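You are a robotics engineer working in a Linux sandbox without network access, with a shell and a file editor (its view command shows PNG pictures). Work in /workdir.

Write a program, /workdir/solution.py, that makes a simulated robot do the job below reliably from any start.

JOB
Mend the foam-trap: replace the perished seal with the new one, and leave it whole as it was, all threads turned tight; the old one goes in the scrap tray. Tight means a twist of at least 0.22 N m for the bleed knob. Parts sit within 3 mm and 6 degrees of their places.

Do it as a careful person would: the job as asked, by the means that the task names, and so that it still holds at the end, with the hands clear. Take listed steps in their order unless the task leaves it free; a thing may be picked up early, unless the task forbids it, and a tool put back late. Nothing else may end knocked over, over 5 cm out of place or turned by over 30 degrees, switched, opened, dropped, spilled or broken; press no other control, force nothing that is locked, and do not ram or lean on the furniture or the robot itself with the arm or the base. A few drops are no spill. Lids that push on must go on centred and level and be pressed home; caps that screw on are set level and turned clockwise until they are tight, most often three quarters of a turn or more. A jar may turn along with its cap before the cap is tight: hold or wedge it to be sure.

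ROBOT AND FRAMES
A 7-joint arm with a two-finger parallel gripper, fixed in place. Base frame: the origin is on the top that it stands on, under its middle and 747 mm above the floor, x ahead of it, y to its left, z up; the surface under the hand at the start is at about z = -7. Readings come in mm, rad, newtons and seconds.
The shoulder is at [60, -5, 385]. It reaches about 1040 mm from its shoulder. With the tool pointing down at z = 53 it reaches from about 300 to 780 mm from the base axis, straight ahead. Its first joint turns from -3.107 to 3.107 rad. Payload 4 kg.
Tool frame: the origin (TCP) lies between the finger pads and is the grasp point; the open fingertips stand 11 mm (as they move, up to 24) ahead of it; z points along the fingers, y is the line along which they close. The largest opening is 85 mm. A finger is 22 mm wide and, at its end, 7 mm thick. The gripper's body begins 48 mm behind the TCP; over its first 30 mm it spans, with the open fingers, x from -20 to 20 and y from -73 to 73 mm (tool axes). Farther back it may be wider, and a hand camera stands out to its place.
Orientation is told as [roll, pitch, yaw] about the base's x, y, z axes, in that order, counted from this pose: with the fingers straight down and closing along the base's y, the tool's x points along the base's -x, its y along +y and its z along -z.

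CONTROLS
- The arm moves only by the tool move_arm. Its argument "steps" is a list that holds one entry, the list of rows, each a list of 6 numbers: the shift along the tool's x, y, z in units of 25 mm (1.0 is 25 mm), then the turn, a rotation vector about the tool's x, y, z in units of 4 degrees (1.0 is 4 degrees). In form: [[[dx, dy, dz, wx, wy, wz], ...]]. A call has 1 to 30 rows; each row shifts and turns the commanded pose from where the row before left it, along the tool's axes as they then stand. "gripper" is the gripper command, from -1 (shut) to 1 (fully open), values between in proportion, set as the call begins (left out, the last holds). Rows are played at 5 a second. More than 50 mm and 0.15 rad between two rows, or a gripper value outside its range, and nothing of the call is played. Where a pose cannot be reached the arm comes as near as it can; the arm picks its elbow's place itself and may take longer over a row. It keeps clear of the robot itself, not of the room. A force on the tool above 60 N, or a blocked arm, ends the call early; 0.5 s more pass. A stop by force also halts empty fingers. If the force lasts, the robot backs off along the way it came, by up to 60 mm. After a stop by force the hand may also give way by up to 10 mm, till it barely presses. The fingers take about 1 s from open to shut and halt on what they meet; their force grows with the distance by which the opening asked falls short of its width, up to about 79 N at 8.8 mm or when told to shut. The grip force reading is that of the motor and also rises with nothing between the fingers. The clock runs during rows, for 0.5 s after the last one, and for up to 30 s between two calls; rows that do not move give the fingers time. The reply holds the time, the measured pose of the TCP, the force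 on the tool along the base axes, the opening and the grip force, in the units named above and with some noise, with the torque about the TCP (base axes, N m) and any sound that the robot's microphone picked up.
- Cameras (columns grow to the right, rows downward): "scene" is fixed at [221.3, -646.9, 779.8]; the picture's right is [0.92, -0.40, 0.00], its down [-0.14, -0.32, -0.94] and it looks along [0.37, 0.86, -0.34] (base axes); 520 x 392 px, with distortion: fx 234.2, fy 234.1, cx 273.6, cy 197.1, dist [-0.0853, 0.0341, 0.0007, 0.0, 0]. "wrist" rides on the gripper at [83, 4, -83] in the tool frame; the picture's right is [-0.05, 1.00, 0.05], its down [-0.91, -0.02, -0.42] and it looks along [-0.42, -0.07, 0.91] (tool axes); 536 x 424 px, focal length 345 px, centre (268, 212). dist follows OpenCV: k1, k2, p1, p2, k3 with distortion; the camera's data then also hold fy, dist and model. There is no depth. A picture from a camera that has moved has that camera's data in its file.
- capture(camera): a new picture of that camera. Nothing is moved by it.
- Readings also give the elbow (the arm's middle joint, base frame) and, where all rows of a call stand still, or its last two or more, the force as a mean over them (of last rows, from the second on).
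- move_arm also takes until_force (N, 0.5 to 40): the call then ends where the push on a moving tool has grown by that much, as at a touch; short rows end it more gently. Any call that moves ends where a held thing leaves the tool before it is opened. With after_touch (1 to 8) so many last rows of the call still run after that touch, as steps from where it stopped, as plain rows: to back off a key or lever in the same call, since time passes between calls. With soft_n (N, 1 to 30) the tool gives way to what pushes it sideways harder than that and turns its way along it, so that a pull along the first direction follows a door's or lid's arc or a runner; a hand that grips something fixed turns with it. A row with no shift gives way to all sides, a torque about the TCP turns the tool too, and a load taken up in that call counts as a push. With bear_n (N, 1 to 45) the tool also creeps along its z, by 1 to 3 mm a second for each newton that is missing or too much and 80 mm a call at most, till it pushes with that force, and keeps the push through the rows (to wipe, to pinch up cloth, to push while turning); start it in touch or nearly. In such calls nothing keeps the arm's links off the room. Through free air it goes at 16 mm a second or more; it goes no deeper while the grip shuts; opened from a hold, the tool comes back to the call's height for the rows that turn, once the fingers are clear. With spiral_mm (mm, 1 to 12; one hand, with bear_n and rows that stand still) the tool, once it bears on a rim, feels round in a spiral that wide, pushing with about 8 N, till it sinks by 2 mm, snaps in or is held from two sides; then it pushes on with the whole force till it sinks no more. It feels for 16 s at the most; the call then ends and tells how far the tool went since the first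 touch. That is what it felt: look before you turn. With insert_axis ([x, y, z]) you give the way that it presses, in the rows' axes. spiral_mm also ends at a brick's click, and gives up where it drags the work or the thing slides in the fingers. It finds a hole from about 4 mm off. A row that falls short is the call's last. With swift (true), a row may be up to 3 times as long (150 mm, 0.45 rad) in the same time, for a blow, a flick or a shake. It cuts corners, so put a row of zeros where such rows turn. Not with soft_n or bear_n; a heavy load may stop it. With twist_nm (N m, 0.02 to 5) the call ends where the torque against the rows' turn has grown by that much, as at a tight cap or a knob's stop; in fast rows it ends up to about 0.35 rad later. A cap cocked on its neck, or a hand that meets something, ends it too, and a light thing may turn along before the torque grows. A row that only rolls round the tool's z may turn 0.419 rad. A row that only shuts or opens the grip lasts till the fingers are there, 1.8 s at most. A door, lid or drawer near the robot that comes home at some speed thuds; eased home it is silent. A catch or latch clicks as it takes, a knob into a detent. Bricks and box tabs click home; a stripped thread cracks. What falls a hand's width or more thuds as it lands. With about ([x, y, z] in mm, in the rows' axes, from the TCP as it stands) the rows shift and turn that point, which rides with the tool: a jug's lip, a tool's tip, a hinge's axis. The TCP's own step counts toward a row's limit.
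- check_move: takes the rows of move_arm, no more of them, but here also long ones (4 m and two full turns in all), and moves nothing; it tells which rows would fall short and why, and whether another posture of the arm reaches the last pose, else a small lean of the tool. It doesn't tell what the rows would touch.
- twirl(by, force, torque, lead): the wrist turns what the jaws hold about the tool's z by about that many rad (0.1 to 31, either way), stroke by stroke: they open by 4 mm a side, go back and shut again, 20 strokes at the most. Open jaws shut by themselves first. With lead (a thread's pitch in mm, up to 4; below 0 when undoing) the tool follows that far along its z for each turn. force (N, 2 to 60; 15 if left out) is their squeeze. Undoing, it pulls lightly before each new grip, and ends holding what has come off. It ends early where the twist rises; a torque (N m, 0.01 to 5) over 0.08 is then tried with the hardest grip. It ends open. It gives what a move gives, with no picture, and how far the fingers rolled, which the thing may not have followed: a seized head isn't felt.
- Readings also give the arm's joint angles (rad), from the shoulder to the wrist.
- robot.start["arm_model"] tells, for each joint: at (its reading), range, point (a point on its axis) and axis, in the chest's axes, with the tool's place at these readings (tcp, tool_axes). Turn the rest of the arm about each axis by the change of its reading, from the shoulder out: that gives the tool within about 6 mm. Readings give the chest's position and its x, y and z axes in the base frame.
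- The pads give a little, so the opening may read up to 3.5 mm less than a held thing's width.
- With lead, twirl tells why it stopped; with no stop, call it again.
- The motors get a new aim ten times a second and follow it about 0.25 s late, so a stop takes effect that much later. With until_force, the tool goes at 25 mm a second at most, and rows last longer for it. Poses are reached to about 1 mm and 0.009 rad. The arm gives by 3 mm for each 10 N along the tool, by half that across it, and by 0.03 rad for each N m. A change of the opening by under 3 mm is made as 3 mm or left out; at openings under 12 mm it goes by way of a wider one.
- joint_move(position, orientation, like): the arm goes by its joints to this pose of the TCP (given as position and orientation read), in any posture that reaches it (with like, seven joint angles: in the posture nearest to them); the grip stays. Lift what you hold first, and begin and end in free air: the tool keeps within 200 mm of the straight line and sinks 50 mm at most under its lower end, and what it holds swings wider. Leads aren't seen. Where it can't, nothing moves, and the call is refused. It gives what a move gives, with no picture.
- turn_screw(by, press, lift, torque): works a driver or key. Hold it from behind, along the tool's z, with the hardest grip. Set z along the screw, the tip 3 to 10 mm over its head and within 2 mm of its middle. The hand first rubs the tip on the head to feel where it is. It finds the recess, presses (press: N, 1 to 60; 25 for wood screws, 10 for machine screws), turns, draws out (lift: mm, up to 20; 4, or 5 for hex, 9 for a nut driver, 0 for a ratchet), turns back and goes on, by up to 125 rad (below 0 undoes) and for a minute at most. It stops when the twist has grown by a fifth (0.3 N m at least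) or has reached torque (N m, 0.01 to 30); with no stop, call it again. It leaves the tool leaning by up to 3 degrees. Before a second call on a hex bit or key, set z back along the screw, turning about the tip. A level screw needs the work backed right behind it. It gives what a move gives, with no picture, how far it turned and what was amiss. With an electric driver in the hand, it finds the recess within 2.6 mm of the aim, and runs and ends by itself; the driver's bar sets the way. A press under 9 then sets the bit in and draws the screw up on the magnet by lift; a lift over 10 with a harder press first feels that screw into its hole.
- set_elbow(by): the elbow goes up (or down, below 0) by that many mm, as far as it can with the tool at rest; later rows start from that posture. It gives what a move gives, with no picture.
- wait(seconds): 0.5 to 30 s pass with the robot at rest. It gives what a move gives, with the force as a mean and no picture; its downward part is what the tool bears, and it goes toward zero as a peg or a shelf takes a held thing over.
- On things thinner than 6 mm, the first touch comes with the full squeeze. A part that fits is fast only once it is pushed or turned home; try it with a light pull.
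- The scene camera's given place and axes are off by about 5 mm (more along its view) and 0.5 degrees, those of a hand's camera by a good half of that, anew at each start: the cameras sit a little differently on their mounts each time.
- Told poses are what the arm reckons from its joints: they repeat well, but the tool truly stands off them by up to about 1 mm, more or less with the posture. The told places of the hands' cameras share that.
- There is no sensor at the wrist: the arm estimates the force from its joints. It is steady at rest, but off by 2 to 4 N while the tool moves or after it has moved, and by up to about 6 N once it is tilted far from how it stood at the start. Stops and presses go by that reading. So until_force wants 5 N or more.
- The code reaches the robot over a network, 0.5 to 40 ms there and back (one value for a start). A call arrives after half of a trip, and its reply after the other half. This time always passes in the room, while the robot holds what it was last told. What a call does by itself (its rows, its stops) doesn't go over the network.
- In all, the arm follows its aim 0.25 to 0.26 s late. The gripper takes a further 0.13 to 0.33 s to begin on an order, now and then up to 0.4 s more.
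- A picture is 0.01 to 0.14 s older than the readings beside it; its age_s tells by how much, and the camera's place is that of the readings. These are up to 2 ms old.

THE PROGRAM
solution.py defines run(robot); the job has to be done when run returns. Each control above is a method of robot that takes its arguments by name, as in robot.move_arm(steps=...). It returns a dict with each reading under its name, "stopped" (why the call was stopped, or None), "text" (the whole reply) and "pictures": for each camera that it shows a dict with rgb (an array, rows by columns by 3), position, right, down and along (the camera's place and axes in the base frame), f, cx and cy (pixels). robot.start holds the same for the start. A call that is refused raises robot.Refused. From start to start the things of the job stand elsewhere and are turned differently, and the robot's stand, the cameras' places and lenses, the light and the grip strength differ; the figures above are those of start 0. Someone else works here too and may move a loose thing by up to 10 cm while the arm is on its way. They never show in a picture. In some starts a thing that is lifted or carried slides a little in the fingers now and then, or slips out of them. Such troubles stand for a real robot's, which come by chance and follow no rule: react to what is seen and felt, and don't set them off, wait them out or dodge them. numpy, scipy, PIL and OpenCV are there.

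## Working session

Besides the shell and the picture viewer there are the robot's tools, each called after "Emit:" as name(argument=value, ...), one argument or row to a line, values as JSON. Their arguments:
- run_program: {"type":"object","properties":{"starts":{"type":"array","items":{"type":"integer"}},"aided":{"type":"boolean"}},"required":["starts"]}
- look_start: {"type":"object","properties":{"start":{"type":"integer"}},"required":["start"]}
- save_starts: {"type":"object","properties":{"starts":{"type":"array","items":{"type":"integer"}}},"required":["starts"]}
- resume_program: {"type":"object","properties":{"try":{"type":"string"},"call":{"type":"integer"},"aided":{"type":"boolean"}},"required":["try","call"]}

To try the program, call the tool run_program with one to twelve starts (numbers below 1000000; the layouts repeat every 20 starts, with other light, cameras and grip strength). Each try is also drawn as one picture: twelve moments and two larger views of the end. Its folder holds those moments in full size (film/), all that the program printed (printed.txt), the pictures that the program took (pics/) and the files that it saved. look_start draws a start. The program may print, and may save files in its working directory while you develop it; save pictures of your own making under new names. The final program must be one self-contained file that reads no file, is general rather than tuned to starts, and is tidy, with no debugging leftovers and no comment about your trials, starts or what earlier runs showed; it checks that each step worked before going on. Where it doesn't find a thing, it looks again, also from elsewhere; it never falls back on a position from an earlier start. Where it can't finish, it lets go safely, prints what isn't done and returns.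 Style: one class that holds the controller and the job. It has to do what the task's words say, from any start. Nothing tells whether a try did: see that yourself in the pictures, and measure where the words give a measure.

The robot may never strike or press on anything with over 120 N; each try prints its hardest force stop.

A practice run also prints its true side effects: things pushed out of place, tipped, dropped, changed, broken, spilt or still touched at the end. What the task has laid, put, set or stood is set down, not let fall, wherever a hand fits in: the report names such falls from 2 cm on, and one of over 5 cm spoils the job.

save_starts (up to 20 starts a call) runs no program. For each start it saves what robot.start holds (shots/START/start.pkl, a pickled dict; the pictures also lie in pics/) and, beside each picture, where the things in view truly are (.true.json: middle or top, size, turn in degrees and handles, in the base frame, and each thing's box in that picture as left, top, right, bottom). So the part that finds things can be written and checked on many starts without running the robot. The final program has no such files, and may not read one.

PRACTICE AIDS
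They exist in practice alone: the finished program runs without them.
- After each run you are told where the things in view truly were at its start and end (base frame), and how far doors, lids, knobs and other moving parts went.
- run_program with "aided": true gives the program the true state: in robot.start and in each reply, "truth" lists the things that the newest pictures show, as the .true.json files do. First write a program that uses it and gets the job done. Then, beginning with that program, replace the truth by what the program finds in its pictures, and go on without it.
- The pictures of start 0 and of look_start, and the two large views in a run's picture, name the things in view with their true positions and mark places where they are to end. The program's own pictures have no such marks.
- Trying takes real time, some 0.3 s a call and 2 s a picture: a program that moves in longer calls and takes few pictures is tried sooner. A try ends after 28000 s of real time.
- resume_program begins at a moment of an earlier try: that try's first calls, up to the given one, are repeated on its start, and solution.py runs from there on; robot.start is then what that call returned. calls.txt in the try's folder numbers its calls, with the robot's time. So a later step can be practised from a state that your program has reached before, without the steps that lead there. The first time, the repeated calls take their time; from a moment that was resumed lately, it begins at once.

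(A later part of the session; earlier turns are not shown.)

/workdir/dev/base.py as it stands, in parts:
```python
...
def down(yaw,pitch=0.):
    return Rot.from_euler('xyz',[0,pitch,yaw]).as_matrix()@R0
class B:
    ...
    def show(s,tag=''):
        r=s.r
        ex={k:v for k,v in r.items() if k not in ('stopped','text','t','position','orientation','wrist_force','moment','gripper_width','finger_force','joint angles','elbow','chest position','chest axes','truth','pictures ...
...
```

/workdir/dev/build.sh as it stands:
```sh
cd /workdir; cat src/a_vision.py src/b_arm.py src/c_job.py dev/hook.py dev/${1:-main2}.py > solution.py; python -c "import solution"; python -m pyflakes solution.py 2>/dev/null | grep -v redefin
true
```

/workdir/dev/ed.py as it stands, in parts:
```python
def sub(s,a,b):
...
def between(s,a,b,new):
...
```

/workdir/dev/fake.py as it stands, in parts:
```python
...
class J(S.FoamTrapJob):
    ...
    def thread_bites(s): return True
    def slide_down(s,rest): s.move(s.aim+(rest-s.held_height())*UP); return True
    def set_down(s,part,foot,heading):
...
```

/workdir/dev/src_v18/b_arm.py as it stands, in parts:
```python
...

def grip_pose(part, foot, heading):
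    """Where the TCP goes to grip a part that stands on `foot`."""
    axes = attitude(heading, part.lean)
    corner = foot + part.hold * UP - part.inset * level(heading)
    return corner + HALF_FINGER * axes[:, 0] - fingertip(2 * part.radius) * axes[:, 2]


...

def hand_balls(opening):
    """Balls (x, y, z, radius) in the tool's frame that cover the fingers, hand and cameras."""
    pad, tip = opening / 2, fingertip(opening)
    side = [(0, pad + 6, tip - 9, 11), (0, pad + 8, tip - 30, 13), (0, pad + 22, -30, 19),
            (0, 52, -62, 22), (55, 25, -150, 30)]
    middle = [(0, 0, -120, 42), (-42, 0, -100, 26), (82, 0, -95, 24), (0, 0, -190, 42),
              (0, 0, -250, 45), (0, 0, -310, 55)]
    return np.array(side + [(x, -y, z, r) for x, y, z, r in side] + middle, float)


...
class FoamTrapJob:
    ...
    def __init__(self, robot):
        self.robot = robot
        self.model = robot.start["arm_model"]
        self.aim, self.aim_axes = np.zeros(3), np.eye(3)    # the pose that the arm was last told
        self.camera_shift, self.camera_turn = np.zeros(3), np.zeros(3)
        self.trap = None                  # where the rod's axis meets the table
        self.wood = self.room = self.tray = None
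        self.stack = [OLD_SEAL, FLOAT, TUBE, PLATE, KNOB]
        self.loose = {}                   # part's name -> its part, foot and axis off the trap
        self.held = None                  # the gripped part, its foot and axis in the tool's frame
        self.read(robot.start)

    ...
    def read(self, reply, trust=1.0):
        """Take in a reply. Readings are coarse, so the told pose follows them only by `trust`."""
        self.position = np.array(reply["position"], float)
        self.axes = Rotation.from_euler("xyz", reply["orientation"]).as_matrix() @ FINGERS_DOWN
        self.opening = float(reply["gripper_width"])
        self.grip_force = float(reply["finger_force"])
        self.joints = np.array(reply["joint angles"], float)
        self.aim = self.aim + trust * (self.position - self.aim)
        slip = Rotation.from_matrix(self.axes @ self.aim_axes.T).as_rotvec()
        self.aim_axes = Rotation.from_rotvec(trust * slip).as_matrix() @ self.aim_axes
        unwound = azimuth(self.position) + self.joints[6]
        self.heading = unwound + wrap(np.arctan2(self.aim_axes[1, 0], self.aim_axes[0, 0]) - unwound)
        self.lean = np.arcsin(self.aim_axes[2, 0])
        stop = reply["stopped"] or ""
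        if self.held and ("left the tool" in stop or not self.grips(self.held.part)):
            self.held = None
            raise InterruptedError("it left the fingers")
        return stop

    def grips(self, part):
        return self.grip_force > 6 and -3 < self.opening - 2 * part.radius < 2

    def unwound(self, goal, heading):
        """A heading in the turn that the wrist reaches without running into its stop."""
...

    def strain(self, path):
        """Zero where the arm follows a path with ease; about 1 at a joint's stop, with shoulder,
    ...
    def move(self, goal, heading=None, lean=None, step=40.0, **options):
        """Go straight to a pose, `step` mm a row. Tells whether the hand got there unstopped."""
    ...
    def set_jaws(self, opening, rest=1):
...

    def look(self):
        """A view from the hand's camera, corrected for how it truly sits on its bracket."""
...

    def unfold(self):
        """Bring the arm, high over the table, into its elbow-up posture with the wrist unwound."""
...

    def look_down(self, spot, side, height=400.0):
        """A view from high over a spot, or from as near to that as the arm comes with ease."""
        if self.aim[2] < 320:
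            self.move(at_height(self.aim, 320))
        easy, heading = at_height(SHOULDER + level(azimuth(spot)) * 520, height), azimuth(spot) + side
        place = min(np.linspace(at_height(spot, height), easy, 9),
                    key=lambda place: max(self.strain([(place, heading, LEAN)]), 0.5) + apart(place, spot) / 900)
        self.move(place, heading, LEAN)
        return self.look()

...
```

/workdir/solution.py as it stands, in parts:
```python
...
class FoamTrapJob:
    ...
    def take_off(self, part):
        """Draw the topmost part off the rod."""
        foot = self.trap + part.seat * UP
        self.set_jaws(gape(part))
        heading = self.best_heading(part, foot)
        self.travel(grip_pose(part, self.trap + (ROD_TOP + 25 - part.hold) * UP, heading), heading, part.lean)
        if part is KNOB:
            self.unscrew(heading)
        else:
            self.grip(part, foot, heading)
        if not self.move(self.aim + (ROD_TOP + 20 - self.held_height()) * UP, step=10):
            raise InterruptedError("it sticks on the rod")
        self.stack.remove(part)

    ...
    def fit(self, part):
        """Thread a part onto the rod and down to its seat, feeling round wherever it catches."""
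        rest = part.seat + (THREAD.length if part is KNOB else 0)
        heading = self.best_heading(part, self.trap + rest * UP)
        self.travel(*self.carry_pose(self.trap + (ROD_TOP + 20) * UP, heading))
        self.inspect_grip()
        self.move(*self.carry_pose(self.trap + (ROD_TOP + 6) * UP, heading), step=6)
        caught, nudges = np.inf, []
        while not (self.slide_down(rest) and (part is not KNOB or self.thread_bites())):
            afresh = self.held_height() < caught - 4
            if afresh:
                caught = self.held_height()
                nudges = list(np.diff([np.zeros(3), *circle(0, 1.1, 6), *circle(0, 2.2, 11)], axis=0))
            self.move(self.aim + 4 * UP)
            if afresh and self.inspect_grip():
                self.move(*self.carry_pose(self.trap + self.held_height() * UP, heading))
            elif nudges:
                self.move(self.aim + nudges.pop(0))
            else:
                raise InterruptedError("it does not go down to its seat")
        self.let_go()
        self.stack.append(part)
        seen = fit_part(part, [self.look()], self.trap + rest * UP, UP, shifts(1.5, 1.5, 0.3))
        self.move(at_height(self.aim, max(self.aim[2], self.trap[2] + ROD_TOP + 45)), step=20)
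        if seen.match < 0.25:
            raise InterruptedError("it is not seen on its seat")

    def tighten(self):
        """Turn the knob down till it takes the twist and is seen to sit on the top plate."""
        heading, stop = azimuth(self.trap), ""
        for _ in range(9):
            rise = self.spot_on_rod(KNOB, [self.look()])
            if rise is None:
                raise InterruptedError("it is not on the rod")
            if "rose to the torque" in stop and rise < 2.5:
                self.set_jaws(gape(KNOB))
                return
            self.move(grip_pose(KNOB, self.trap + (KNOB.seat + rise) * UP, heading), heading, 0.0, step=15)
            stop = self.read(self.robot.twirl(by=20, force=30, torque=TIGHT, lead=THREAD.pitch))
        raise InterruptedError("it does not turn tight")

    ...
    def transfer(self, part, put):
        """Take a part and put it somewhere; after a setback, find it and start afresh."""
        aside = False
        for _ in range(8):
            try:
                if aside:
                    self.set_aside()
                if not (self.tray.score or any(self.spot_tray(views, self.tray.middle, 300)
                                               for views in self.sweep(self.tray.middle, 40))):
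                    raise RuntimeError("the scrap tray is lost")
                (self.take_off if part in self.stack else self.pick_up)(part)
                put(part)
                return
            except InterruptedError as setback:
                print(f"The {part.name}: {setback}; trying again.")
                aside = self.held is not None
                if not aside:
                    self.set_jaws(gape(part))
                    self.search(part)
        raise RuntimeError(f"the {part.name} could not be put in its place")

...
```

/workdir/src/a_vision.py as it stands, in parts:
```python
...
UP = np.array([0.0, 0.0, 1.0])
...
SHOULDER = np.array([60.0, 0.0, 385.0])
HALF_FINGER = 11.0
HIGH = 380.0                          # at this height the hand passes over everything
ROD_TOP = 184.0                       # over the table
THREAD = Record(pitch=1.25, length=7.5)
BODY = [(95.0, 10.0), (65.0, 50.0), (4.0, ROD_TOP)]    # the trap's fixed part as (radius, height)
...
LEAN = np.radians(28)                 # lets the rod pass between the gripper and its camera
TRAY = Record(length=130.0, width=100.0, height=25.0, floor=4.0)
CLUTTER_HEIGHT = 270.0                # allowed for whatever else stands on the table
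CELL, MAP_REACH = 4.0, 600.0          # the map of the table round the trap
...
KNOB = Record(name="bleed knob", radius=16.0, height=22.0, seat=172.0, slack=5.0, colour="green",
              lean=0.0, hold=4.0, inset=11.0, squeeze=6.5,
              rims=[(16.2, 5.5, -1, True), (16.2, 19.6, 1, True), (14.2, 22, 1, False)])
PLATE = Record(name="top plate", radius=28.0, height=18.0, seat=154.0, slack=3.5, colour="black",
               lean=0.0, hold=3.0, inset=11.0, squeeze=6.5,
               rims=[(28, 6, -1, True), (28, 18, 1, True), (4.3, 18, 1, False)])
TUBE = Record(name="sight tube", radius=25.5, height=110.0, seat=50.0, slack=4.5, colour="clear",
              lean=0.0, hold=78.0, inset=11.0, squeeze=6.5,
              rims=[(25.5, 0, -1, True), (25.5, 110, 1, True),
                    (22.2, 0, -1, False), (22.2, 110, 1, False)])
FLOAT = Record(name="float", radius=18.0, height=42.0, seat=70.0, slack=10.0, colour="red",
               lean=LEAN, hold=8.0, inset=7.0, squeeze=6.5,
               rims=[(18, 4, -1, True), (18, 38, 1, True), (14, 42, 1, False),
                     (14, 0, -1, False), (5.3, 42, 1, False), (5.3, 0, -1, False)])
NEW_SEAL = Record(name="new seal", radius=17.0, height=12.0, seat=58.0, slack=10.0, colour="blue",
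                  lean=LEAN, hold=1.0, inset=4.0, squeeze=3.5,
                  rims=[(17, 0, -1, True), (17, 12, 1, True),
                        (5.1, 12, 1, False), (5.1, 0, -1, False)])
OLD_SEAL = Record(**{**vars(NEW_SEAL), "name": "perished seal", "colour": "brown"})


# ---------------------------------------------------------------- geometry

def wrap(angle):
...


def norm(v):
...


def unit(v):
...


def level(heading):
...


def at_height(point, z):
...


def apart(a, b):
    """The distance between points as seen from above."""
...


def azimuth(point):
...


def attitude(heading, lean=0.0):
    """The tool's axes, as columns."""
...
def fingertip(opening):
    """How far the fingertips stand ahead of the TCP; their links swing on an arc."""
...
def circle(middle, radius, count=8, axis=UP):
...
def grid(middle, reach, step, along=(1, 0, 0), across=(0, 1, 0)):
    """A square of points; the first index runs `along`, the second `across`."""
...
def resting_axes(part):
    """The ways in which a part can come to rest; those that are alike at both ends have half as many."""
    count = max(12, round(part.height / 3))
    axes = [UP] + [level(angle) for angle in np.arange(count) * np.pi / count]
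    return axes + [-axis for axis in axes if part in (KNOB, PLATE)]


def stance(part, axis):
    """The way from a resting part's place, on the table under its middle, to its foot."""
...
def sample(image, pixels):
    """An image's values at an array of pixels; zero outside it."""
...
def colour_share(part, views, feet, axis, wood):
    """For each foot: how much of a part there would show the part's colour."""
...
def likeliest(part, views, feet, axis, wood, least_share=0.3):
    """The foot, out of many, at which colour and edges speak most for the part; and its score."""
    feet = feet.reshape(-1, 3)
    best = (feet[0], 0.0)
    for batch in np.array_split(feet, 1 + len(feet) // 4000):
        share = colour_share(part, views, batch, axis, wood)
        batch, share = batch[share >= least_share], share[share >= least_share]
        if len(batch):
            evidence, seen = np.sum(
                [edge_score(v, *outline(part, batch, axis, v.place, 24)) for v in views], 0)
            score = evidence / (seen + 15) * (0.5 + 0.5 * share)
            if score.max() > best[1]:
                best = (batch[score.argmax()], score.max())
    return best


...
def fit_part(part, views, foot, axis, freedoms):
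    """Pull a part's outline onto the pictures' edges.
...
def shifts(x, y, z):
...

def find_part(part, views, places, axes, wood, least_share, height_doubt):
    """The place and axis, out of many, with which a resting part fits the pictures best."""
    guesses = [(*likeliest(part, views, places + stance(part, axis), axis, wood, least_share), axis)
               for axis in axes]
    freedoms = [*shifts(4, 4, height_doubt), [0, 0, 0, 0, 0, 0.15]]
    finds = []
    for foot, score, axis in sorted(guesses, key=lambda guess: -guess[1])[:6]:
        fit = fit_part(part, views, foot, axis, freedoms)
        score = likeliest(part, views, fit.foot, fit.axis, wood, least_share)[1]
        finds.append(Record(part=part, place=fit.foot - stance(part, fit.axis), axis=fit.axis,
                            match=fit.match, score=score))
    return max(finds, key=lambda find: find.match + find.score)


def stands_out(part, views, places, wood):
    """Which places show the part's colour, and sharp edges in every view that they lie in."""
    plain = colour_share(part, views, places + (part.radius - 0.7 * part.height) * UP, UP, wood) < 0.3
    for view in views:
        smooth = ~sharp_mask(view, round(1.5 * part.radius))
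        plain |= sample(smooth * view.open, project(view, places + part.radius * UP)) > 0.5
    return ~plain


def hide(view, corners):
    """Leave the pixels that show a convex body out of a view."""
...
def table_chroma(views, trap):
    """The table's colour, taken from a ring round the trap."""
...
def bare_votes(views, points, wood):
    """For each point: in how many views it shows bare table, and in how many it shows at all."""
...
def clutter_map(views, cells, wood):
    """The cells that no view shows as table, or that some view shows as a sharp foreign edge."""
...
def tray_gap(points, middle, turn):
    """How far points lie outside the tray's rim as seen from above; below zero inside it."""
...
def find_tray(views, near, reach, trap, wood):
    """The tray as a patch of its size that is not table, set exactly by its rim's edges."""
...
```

```bash
cd /workdir && cat > /tmp/e.py <<'E'
import sys; sys.path.insert(0,'dev')
from ed import *
s=open('src/a_vision.py').read()
s=sub(s,"TRAY = Record(","SLANTS = np.radians([-35, 55])        # leans, a quarter turn apart, that keep the hand off the table\nTRAY = Record(")
s=sub(s,'''            score = evidence / (seen + 15)''','''            score = evidence / (seen + 15)''')
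s=sub(s,"    best = (feet[0], 0.0)\n","    best = (feet[0] if len(feet) else np.zeros(3), 0.0)\n")
open('src/a_vision.py','w').write(s)

s=open('src/b_arm.py').read()
s=between(s,"def grip_pose(","def hand_balls(",'''def upright_grip(part, heading):
    """The grip on a standing part. A grip's points are told from the part's place.

    tcp: where the hand goes. foot, up: what is to be lowest, and to point up, when it is set down.
    """
    axes = attitude(heading, part.lean)
    corner = part.hold * UP - part.inset * level(heading)
    return Record(heading=heading, lean=part.lean, width=2 * part.radius, foot=np.zeros(3), up=UP,
                  tcp=corner + HALF_FINGER * axes[:, 0] - fingertip(2 * part.radius) * axes[:, 2])


def righting_grips(part, axis):
    """Grips on a fallen part: to give it a quarter turn toward upright, or just to fetch it."""
    middle = stance(part, axis) + part.height / 2 * axis

    def grip(heading, lean, width, up):
        fingers = attitude(heading, lean)[:, 2]
        tip = middle + 5 * fingers + max(0.0, part.height / 2 - 30) * at_height(up, 0)
        tip[2] = max(tip[2], 1.5 + HALF_FINGER * abs(np.sin(lean)))
        foot = middle - (part.height / 2 if abs(up @ axis) > 0.5 else part.radius) * up
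        return Record(heading=heading, lean=lean, width=width, foot=foot, up=up,
                      tcp=tip - fingertip(width) * fingers)

    top, grips = np.arctan2(axis[1], axis[0]), []
    if axis[2] < -0.5:
        rising = np.arange(12) * np.pi / 6
    else:
        rising = [top] if part in ONE_WAY_UP else [top, top + np.pi]
        grips += [grip(top + turn, 0.0, 2 * part.radius, UP) for turn in (0, np.pi)]
        grips += [grip(top + turn, lean, part.height, UP) for turn in (np.pi / 2, -np.pi / 2)
                  for lean in (0.0, SLANTS[1]) if part is not TUBE]
    return grips + [grip(side + turn, lean, 2 * part.radius, level(side))
                    for side in rising for turn, lean in zip((0, np.pi), SLANTS)]


def gape(width):
    """The opening with which the fingers come and go."""
    return min(width + 22, 85.0)


''')
s=sub(s,"        self.wood = self.room = self.tray = None\n","        self.wood = self.tray = None\n        self.room = 0.0                   # map of the distance from the nearest clutter\n        self.duds = []                    # places where a lost part was taken to be, but is not\n")
s=sub(s,"its part, foot and axis off the trap","its part, place and axis off the trap")
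s=sub(s,"the gripped part, its foot and axis in the tool's frame","the gripped part, its width; foot and axis in the tool's frame")
s=sub(s,"self.grips(self.held.part)","self.grips(self.held.width)")
s=sub(s,"""    def grips(self, part):
        return self.grip_force > 6 and -3 < self.opening - 2 * part.radius < 2""","""    def grips(self, width):
        return self.grip_force > 6 and -3 < self.opening - width < 2""")
s=sub(s,"def look_down(self, spot, side, height=400.0):","def look_down(self, spot, side, height=400.0, lean=LEAN):")
s=sub(s,"self.strain([(place, heading, LEAN)])","self.strain([(place, heading, lean)])")
s=sub(s,"self.move(place, heading, LEAN)","self.move(place, heading, lean)")
open('src/b_arm.py','w').write(s)
s=open('src/a_vision.py').read()
s=sub(s,'"colour": "brown"})\n','"colour": "brown"})\nONE_WAY_UP = (KNOB, PLATE)\nVIVID = (KNOB, FLOAT, NEW_SEAL)\n')
s=sub(s,"if part in (KNOB, PLATE)]","if part in ONE_WAY_UP]")
open('src/a_vision.py','w').write(s)
E
python /tmp/e.py; cat > src/c_job.py <<'E'

    def sweep(self):
        """Views of the table round the trap, without the trap; then these with more from farther out."""
        body, views = np.vstack([circle(self.trap, 60), circle(self.trap + 200 * UP, 34)]), []
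        self.set_jaws(85)
        for lean, sides in ((LEAN, (1.75, 0, -1.75)), (LEAN + 0.35, (-2.3, -1.4, -0.6, 0.6, 1.4, 2.3))):
            for side in sides:
                views.append(self.look_down(self.trap + 150 * level(azimuth(self.trap) + side), side, lean=lean))
                hide(views[-1], body)
            yield views

    def chart(self, views):
        """Add to the map whatever room on the table these views show."""
        cells = grid(self.trap, MAP_REACH, CELL)
        known = (apart(cells, self.trap) < 115) | (tray_gap(cells, self.tray.middle, self.tray.turn) < 25)
        for thing in self.loose.values():
            known |= apart(cells, thing.place) < np.hypot(thing.part.radius, thing.part.height / 2) + 17
        seen = bare_votes(views, cells, self.wood)[1] > 0.5
        known |= ndimage.binary_fill_holes(seen) & ~seen
        clutter = ndimage.binary_opening(clutter_map(views, cells, self.wood) & ~known, np.ones((3, 3)))
        self.room = np.maximum(self.room, ndimage.distance_transform_edt(~clutter) * CELL)

    def survey(self):
        """Find the tray and the new seal, and map the rest of the table."""
        for views in self.sweep():
            self.wood = table_chroma(views, self.trap)
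            if self.spot_tray(views, self.trap, 480) and self.spot(NEW_SEAL, views, self.trap, 480, [UP]):
                self.chart(views)
                return
        raise RuntimeError("the new seal or the scrap tray was not found")

    def spot_tray(self, views, near, reach):
        tray = find_tray(views, near, reach, self.trap, self.wood)
        if tray.score > 0.33:
            self.tray = tray
        return tray.score > 0.33

    def spot(self, part, views, near, reach, axes, least_match=0.38):
        """Look for a part at rest on the table or in the tray, and note its place if it is there.

        Where the place is all but known the outline is enough; a wider search wants the colour too.
        """
        places = grid(at_height(near, self.trap[2]), reach, 3.0 if reach > 150 else 1.4).reshape(-1, 3)
        places[:, 2] += TRAY.floor * (tray_gap(places, self.tray.middle, self.tray.turn) < 0)
        wide = reach > 20
        if wide:
            taken = [thing.place for thing in self.loose.values() if thing.part is not part]
            for other in taken + self.duds + [self.trap]:
                places = places[apart(places, other) > 30]
            if np.any(self.room):
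                fringe = circle(0, 26) if part in VIVID else np.zeros(3)
                places = places[self.room_at(places[:, None] + fringe).max(1) > 8]
            places = places[stands_out(part, views, places, self.wood)]
        thing = find_part(part, views, places, axes, self.wood, 0.3 * wide)
        found = thing.score > 0.12 and thing.match > least_match
        if found:
            self.loose[part.name] = thing
        return found

    def spot_again(self, thing):
        """Look for a part close to where it was, first as it stood and then in any other way."""
        part, views = thing.part, [self.look()]
        if not thing.fallen and any(self.spot(part, views, thing.place, reach, [UP], 0.42) for reach in (8, 120)):
            return True
        return self.spot(part, views, thing.place, 120, resting_axes(part), 0.35)

    def spot_on_rod(self, part, view, play=0.3, least_match=0.25):
        """How far over its seat a part is seen on the rod; None if it is not there."""
        feet = self.trap + np.outer(part.seat + np.arange(-3, 14, 0.5), UP)
        foot, _ = likeliest(part, [view], feet, UP, self.wood, 0.0)
        fit = fit_part(part, [view], foot, UP, shifts(play, play, 4))
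        coloured = part is TUBE or colour_share(part, [view], fit.foot, UP, self.wood) > 0.2
        return fit.foot[2] - self.trap[2] - part.seat if coloured and fit.match > least_match else None

    def search(self, part):
        """Find a part again that is not where it was: on the rod, or anywhere on the table."""
        self.loose.pop(part.name, None)
        if part in self.stack:
            self.stack.remove(part)
        self.set_jaws(85)
        if self.spot_on_rod(part, self.look_down(self.trap, 1.2, 320), 2.0, 0.4) is not None:
            self.stack.append(part)
            return
        for views in self.sweep():
            self.spot_tray(views, self.tray.middle, 150)
            self.chart(views)
            if self.spot(part, views, self.trap, 560, resting_axes(part)):
                self.chart(views)
                return
        raise RuntimeError(f"the {part.name} is lost")

    # ------------------------------------------------------------ keeping clear

    def room_at(self, points):
        return sample(self.room, ((points - self.trap)[..., 1::-1] + MAP_REACH) / CELL)

    def balls(self, position, heading, lean, opening):
        """The hand at a pose, and what it holds, as balls in the base frame."""
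        balls = hand_balls(opening)
        if self.held:
            radius = self.held.part.radius
            balls = np.vstack([balls, np.append(self.held.foot + radius * self.held.axis, radius)])
        return np.column_stack([position + balls[:, :3] @ attitude(heading, lean).T, balls[:, 3]])

    def gaps(self, balls, target=None):
        """How far each ball is beside and above each thing: first the clutter, then the known
        things other than a part that is reached for."""
        middles = balls[..., :3]
        things = [(self.room_at(middles), CLUTTER_HEIGHT),
                  (np.abs(tray_gap(middles, self.tray.middle, self.tray.turn)), TRAY.height)]
        tiers = BODY + [(part.radius, part.seat + part.height) for part in self.stack]
        things += [(apart(middles, self.trap) - radius, top) for radius, top in tiers]
        things += [(apart(middles, thing.place) - thing.part.radius, thing.part.height)
                   for thing in self.loose.values() if thing.part is not target]
        rise = middles[..., 2] - self.trap[2]
        return np.array([(beside, rise - top) for beside, top in things]).swapaxes(0, 1) - balls[..., 3]

    def awkwardness(self, part, pose, width, entry):
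        """How cramped the hand is at a pose and how strained the arm, coming from `entry` above."""
        position, heading, lean = pose
        gaps = self.gaps(self.balls(*pose, gape(width)), part)
        gap = gaps[0, 0].min()
        if apart(position, self.trap) > 25:
            gap = min(gap, gaps.max(0).min() + 10)
        if abs(lean) < 0.2:
            turn = 0.3 * abs(wrap(heading - azimuth(position)))
        else:
            turn = 0.08 * abs(self.unwound(position, heading) - self.heading)
        effort = self.strain(self.route(position + entry * UP, heading, lean) + [pose])
        return effort + turn + (max(0.0, 30 - gap) / 22) ** 2

    def best_grip(self, part, place, axis, entry):
        if axis[2] > 0.5:
            grips = [upright_grip(part, azimuth(place) + side) for side in SIDES]
        else:
            grips = righting_grips(part, axis)
        return min(grips, key=lambda grip: grip.up[2] + self.awkwardness(
            part, (place + grip.tcp, grip.heading, grip.lean), grip.width, entry))

    def best_heading(self, foot, entry):
        """The heading with which to bring the held part down on `foot`."""
        return min(azimuth(foot) + SIDES, key=lambda heading: self.awkwardness(
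            self.held.part, self.carry_pose(foot, heading), self.held.width, entry))

    def free_spot(self):
        """A place near the trap, in easy reach, with room all round."""
        spots = grid(self.trap, 320, 10)
        gaps = [self.room_at(spots) - 130, apart(spots, self.trap) - 175,
                tray_gap(spots, self.tray.middle, self.tray.turn) - 90]
        gaps += [apart(spots, thing.place) - 115 for thing in self.loose.values()]
        merit = (np.minimum(gaps, 0).sum(0) - np.maximum(np.abs(apart(spots, SHOULDER) - 520) - 90, 0)
                 - (apart(spots, self.trap) / 110) ** 4)
        return spots.reshape(-1, 3)[merit.argmax()]

    def route(self, goal, heading, lean):
        """The corners of a path over what is in the way: a low one, unless the arm would strain."""
        places = np.linspace(at_height(self.aim, 0), at_height(goal, 0), 25)
        poses = list(zip(places, np.linspace(self.heading, self.unwound(goal, heading), 25),
                         np.linspace(self.lean, lean, 25)))
        beside, above = self.gaps(np.array([self.balls(*pose, self.opening) for pose in poses]))
        heights = np.maximum(np.linspace(self.aim[2], goal[2], 25), ((beside < 12) * (12 - above)).max((0, 2)))
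        if not self.held:
            heights[:] = heights.max()
        corners = [0]
        while corners[-1] < 24:
            ahead = np.arange(corners[-1] + 1, 25)
            slopes = (heights[ahead] - heights[corners[-1]] - 4) / (ahead - corners[-1])
            corners.append(ahead[slopes.argmax()])
        low = [(at_height(places[i], heights[i]), *poses[i][1:]) for i in corners]
        low = low[int(heights[0] == self.aim[2]):] + [(goal, heading, lean)] * int(heights[-1] > goal[2])
        high = [(at_height(places[i], HIGH), *poses[i][1:]) for i in (0, 24)] + [(goal, heading, lean)]
        effort = self.strain(low)
        return high if effort > 0.7 and self.strain(high) < effort - 0.2 else low

    def travel(self, *pose):
        """Go to a pose clear of everything, feeling the way where the map leaves no room for the
        hand. If the arm falls short, it backs off, unfolds and goes once more."""
        cramped = self.gaps(self.balls(*pose, self.opening))[0, 0].min() < 0
        for _ in range(2):
            for corner in self.route(*pose):
                last = (self.aim, self.heading, self.lean)
                if not self.move(*corner, **({"until_force": 15} if cramped else {})):
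                    break
            else:
                return
            self.move(*last)
            self.move(at_height(self.aim, max(self.aim[2], HIGH)))
            self.unfold()
        raise RuntimeError("the arm does not reach where it has to")

    # ------------------------------------------------------------ taking a part

    def close_on(self, part, place, grip):
        """Come down round a part from right above it, and close on it."""
        self.move(place + grip.tcp, step=5.0, until_force=10)
        if (self.position - place - grip.tcp)[2] > 4:
            raise InterruptedError("the fingers met something on their way to it")
        self.set_jaws(grip.width - part.squeeze)
        if self.grip_force < 16:
            self.set_jaws(grip.width - part.squeeze - 3)
        self.note_grip(part, place, grip)

    def note_grip(self, part, place, grip):
        if not self.grips(grip.width):
            raise InterruptedError("the fingers missed it")
        self.held = Record(part=part, width=grip.width, axis=unit(grip.up @ self.aim_axes * [1, 0, 1]),
                           foot=(place + grip.foot - self.aim) @ self.aim_axes * [1, 0, 1])

    def inspect_grip(self):
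        """See how the held part sits, and tell whether it has slid or tipped between the pads.

        One picture tells a shift across the line of sight well, but depth and tip poorly: those
        are taken from it only where the part has plainly moved.
        """
        part, views = self.held.part, [self.look()]
        foot, axis, sideways = self.held_foot(), self.axes @ self.held.axis, self.axes[:, 1]
        ray = unit(foot + part.height * axis - views[0].place)
        across = np.cross(sideways, ray)
        freedoms = np.array([[*2 * across, 0, 0, 0], [*sideways, 0, 0, 0], [*3 * ray, 0, 0, 0],
                             [0, 0, 0, *sideways / 40]])

        def guess(tip):
            tipped = Rotation.from_rotvec(tip * sideways).apply(axis)
            feet = grid(foot + (part.hold + 8) * (axis - tipped), 14, 0.8, across, ray)
            return (*likeliest(part, views, feet, tipped, self.wood, 0.0), tipped)

        fit = fit_part(part, views, guess(0.0)[0], axis, freedoms[:3])
        if fit.match < 0.5 or abs((fit.foot - foot) @ across) > 2:
            start, _, tipped = max(map(guess, np.radians(np.arange(-12, 13, 3))), key=lambda found: found[1])
            other = fit_part(part, views, start, tipped, freedoms)
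            if other.match > fit.match + 0.2:
                fit = other
        if fit.match < 0.3:
            return False
        slide, tip = (fit.foot - foot) @ across, norm(fit.axis - axis)
        if abs(slide) < 2 and tip < 0.07:
            fit.foot, fit.axis = foot + slide * across, axis
        self.held.foot = (fit.foot - self.position) @ self.axes * [1, 0, 1]
        self.held.axis = unit(fit.axis @ self.axes * [1, 0, 1])
        return abs(slide) > 1.2 or tip > 0.07

    def carry_pose(self, foot, heading):
        """The hand's pose that stands the held part upright on `foot`."""
        lean = np.arctan2(self.held.axis[0], -self.held.axis[2])
        return foot - attitude(heading, lean) @ self.held.foot, heading, lean

    def held_foot(self):
        return self.position + self.axes @ self.held.foot

    def held_height(self):
        """How high over the table the held part's foot is."""
        return self.held_foot()[2] - self.trap[2]

    def reach_knob(self, grip):
        """Set the open fingers round the knob; tells how far over its seat that is seen."""
        rise = self.spot_on_rod(KNOB, self.look())
        if rise is None:
            raise InterruptedError("it is not on the rod")
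        self.move(self.trap + (KNOB.seat + rise) * UP + grip.tcp, grip.heading, 0.0, step=15)
        return rise

    def unscrew(self, grip):
        """Turn the knob till it comes off its thread."""
        for _ in range(9):
            self.reach_knob(grip)
            if "come off" in self.read(self.robot.twirl(by=-20, force=50, torque=1.5, lead=-THREAD.pitch)):
                self.note_grip(KNOB, self.position - grip.tcp, grip)
                return
        raise RuntimeError("the bleed knob does not come off")

    def take_off(self, part):
        """Draw the topmost part off the rod."""
        place, entry = self.trap + part.seat * UP, ROD_TOP + 25 - part.seat - part.hold
        self.set_jaws(gape(2 * part.radius))
        grip = self.best_grip(part, place, UP, entry)
        self.travel(place + grip.tcp + entry * UP, grip.heading, grip.lean)
        if part is KNOB:
            self.unscrew(grip)
        else:
            self.close_on(part, place, grip)
        if not self.move(self.aim + (ROD_TOP + 20 - self.held_height()) * UP, step=10):
            raise InterruptedError("it sticks on the rod")
        self.stack.remove(part)

    def pick_up(self, part):
        """Take a part from the table, once a look from right above finds it under the fingers.
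        One that has fallen over is first turned and set down again until it stands."""
        for _ in range(12):
            thing = self.loose[part.name]
            entry = 22 + (max(part.height, 2 * part.radius) if thing.fallen else part.height - part.hold)
            grip = self.best_grip(part, thing.place, thing.axis, entry)
            self.set_jaws(gape(grip.width))
            self.travel(thing.place + grip.tcp + entry * UP, grip.heading, grip.lean)
            if not self.spot_again(thing):
                self.duds.append(thing.place)
                self.search(part)
                continue
            seen = self.loose[part.name]
            if apart(seen.place, thing.place) < 6 and norm(seen.axis - thing.axis) < 0.15:
                self.move(seen.place + grip.tcp + (entry - 12) * UP)
                self.close_on(part, seen.place, grip)
                del self.loose[part.name], self.duds[:]
                if seen.axis[2] > 0.5:
                    self.move(self.aim + 30 * UP, step=15)
                    return
                self.move(self.aim + 70 * UP, step=15)
                self.park(part)
        raise RuntimeError(f"the {part.name} could not be picked up")

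    # ------------------------------------------------------------ putting a part

    def let_go(self):
        """Open the fingers and draw them up clear of the part."""
        held, self.held = self.held, None
        self.set_jaws(gape(held.width))
        self.move(self.aim + (held.part.height - held.part.hold + 22) * UP, step=15)

    def set_down(self, part, place, heading):
        """Lower the held part till it stands, let go, and see that it stays."""
        self.move(*self.carry_pose(place + 18 * UP, heading), step=10)
        if self.move(self.aim - 28 * UP, step=2.5, until_force=6) or (self.held_foot() - place)[2] > 14:
            raise InterruptedError("it found no footing")
        self.let_go()
        if not self.spot_again(Record(part=part, place=place, fallen=False)):
            raise InterruptedError("it did not stay where it was put")

    def park(self, part):
        place = self.free_spot()
        heading = self.best_heading(place, 35)
        self.travel(*self.carry_pose(place + 35 * UP, heading))
        self.set_down(part, place, heading)

    def set_aside(self):
        """Lift the held part clear of wherever it is, and park it."""
        part = self.held.part
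        self.move(self.aim + (ROD_TOP + 20 - self.held_height()) * UP, step=10)
        if part in self.stack:
            self.stack.remove(part)
        self.park(part)

    def scrap(self, part):
        """Lay a part in the tray, once a look from right above finds the tray under it."""
        for _ in range(4):
            place = self.tray.middle + TRAY.floor * UP
            heading = self.best_heading(place, 45)
            for above in (45, 150):
                self.travel(*self.carry_pose(place + above * UP, heading))
                if self.spot_tray([self.look()], place, 130):
                    break
            else:
                break
            if apart(self.tray.middle, place) < 10:
                self.set_down(part, place, heading)
                return
        self.tray.score = 0.0
        raise InterruptedError("the scrap tray is not where it was")

E
python - <<'E'
import sys; sys.path.insert(0,'dev')
from ed import *
o=open('dev/src_v18/c_job.py').read(); s=o[o.index("    def slide_down"):]
s=sub(s,"self.best_heading(part, self.trap + rest * UP)","self.best_heading(self.trap + rest * UP, ROD_TOP + 20 - rest)")
s=between(s,'        heading, stop = azimuth(self.trap), ""','            stop = self.read(self.robot.twirl(by=20','''        grip, stop = upright_grip(KNOB, azimuth(self.trap)), ""
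        for _ in range(9):
            if self.reach_knob(grip) < 2.5 and "rose to the torque" in stop:
                self.set_jaws(gape(grip.width))
                return
''')
s=sub(s,"""                if not (self.tray.score or any(self.spot_tray(views, self.tray.middle, 300)
                                               for views in self.sweep(self.tray.middle, 40))):""","""                if not (self.tray.score or any(self.spot_tray(views, self.trap, 480) for views in self.sweep())):""")
s=sub(s,"                    self.set_jaws(gape(part))\n","")
open('src/c_job.py','a').write(s)
s=open('src/a_vision.py').read()
s=sub(s,"SLANTS = ","SIDES = np.linspace(-2.5, 2.5, 21)    # the headings to choose from, counted from straight outward\nSLANTS = ")
s=sub(s,"wood, least_share, height_doubt):","wood, least_share):")
s=sub(s,"    freedoms = [*shifts(4, 4, height_doubt), [0, 0, 0, 0, 0, 0.15]]\n    finds = []","    fallen = len(axes) > 1\n    freedoms, finds = [*shifts(4, 4, 0.8 if fallen else 0.3), [0, 0, 0, 0, 0, 0.15]], []")
s=sub(s,"match=fit.match, score=score))","fallen=fallen, match=fit.match, score=score))")
s=sub(s,"round(1.5 * part.radius))","round(2.2 * part.radius * view.focal[0] / view.place[2]))")
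open('src/a_vision.py','w').write(s)
E
sh dev/build.sh; sed -n '/def slide_down/,$p' src/c_job.py | sed -n '48,85p'
```

```text
        for _ in range(9):
            if self.reach_knob(grip) < 2.5 and "rose to the torque" in stop:
                self.set_jaws(gape(grip.width))
                return
            stop = self.read(self.robot.twirl(by=20, force=30, torque=TIGHT, lead=THREAD.pitch))
        raise InterruptedError("it does not turn tight")

    def screw_on(self, part):
        self.fit(part)
        self.tighten()

    # ------------------------------------------------------------ the job

    def transfer(self, part, put):
        """Take a part and put it somewhere; after a setback, find it and start afresh."""
        aside = False
        for _ in range(8):
            try:
                if aside:
                    self.set_aside()
                if not (self.tray.score or any(self.spot_tray(views, self.trap, 480) for views in self.sweep())):
                    raise RuntimeError("the scrap tray is lost")
                (self.take_off if part in self.stack else self.pick_up)(part)
                put(part)
                return
            except InterruptedError as setback:
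                print(f"The {part.name}: {setback}; trying again.")
                aside = self.held is not None
                if not aside:
                    self.search(part)
        raise RuntimeError(f"the {part.name} could not be put in its place")

    def mend(self):
        """Do the whole job; where that fails, let go safely and tell what is left."""
        steps = [(part, self.park, "taken off") for part in (KNOB, PLATE, TUBE, FLOAT)]
        steps += [(OLD_SEAL, self.scrap, "put in the scrap tray")]
        steps += [(part, self.fit, "fitted") for part in (NEW_SEAL, FLOAT, TUBE, PLATE)]
        steps += [(KNOB, self.screw_on, "screwed tight")]
```

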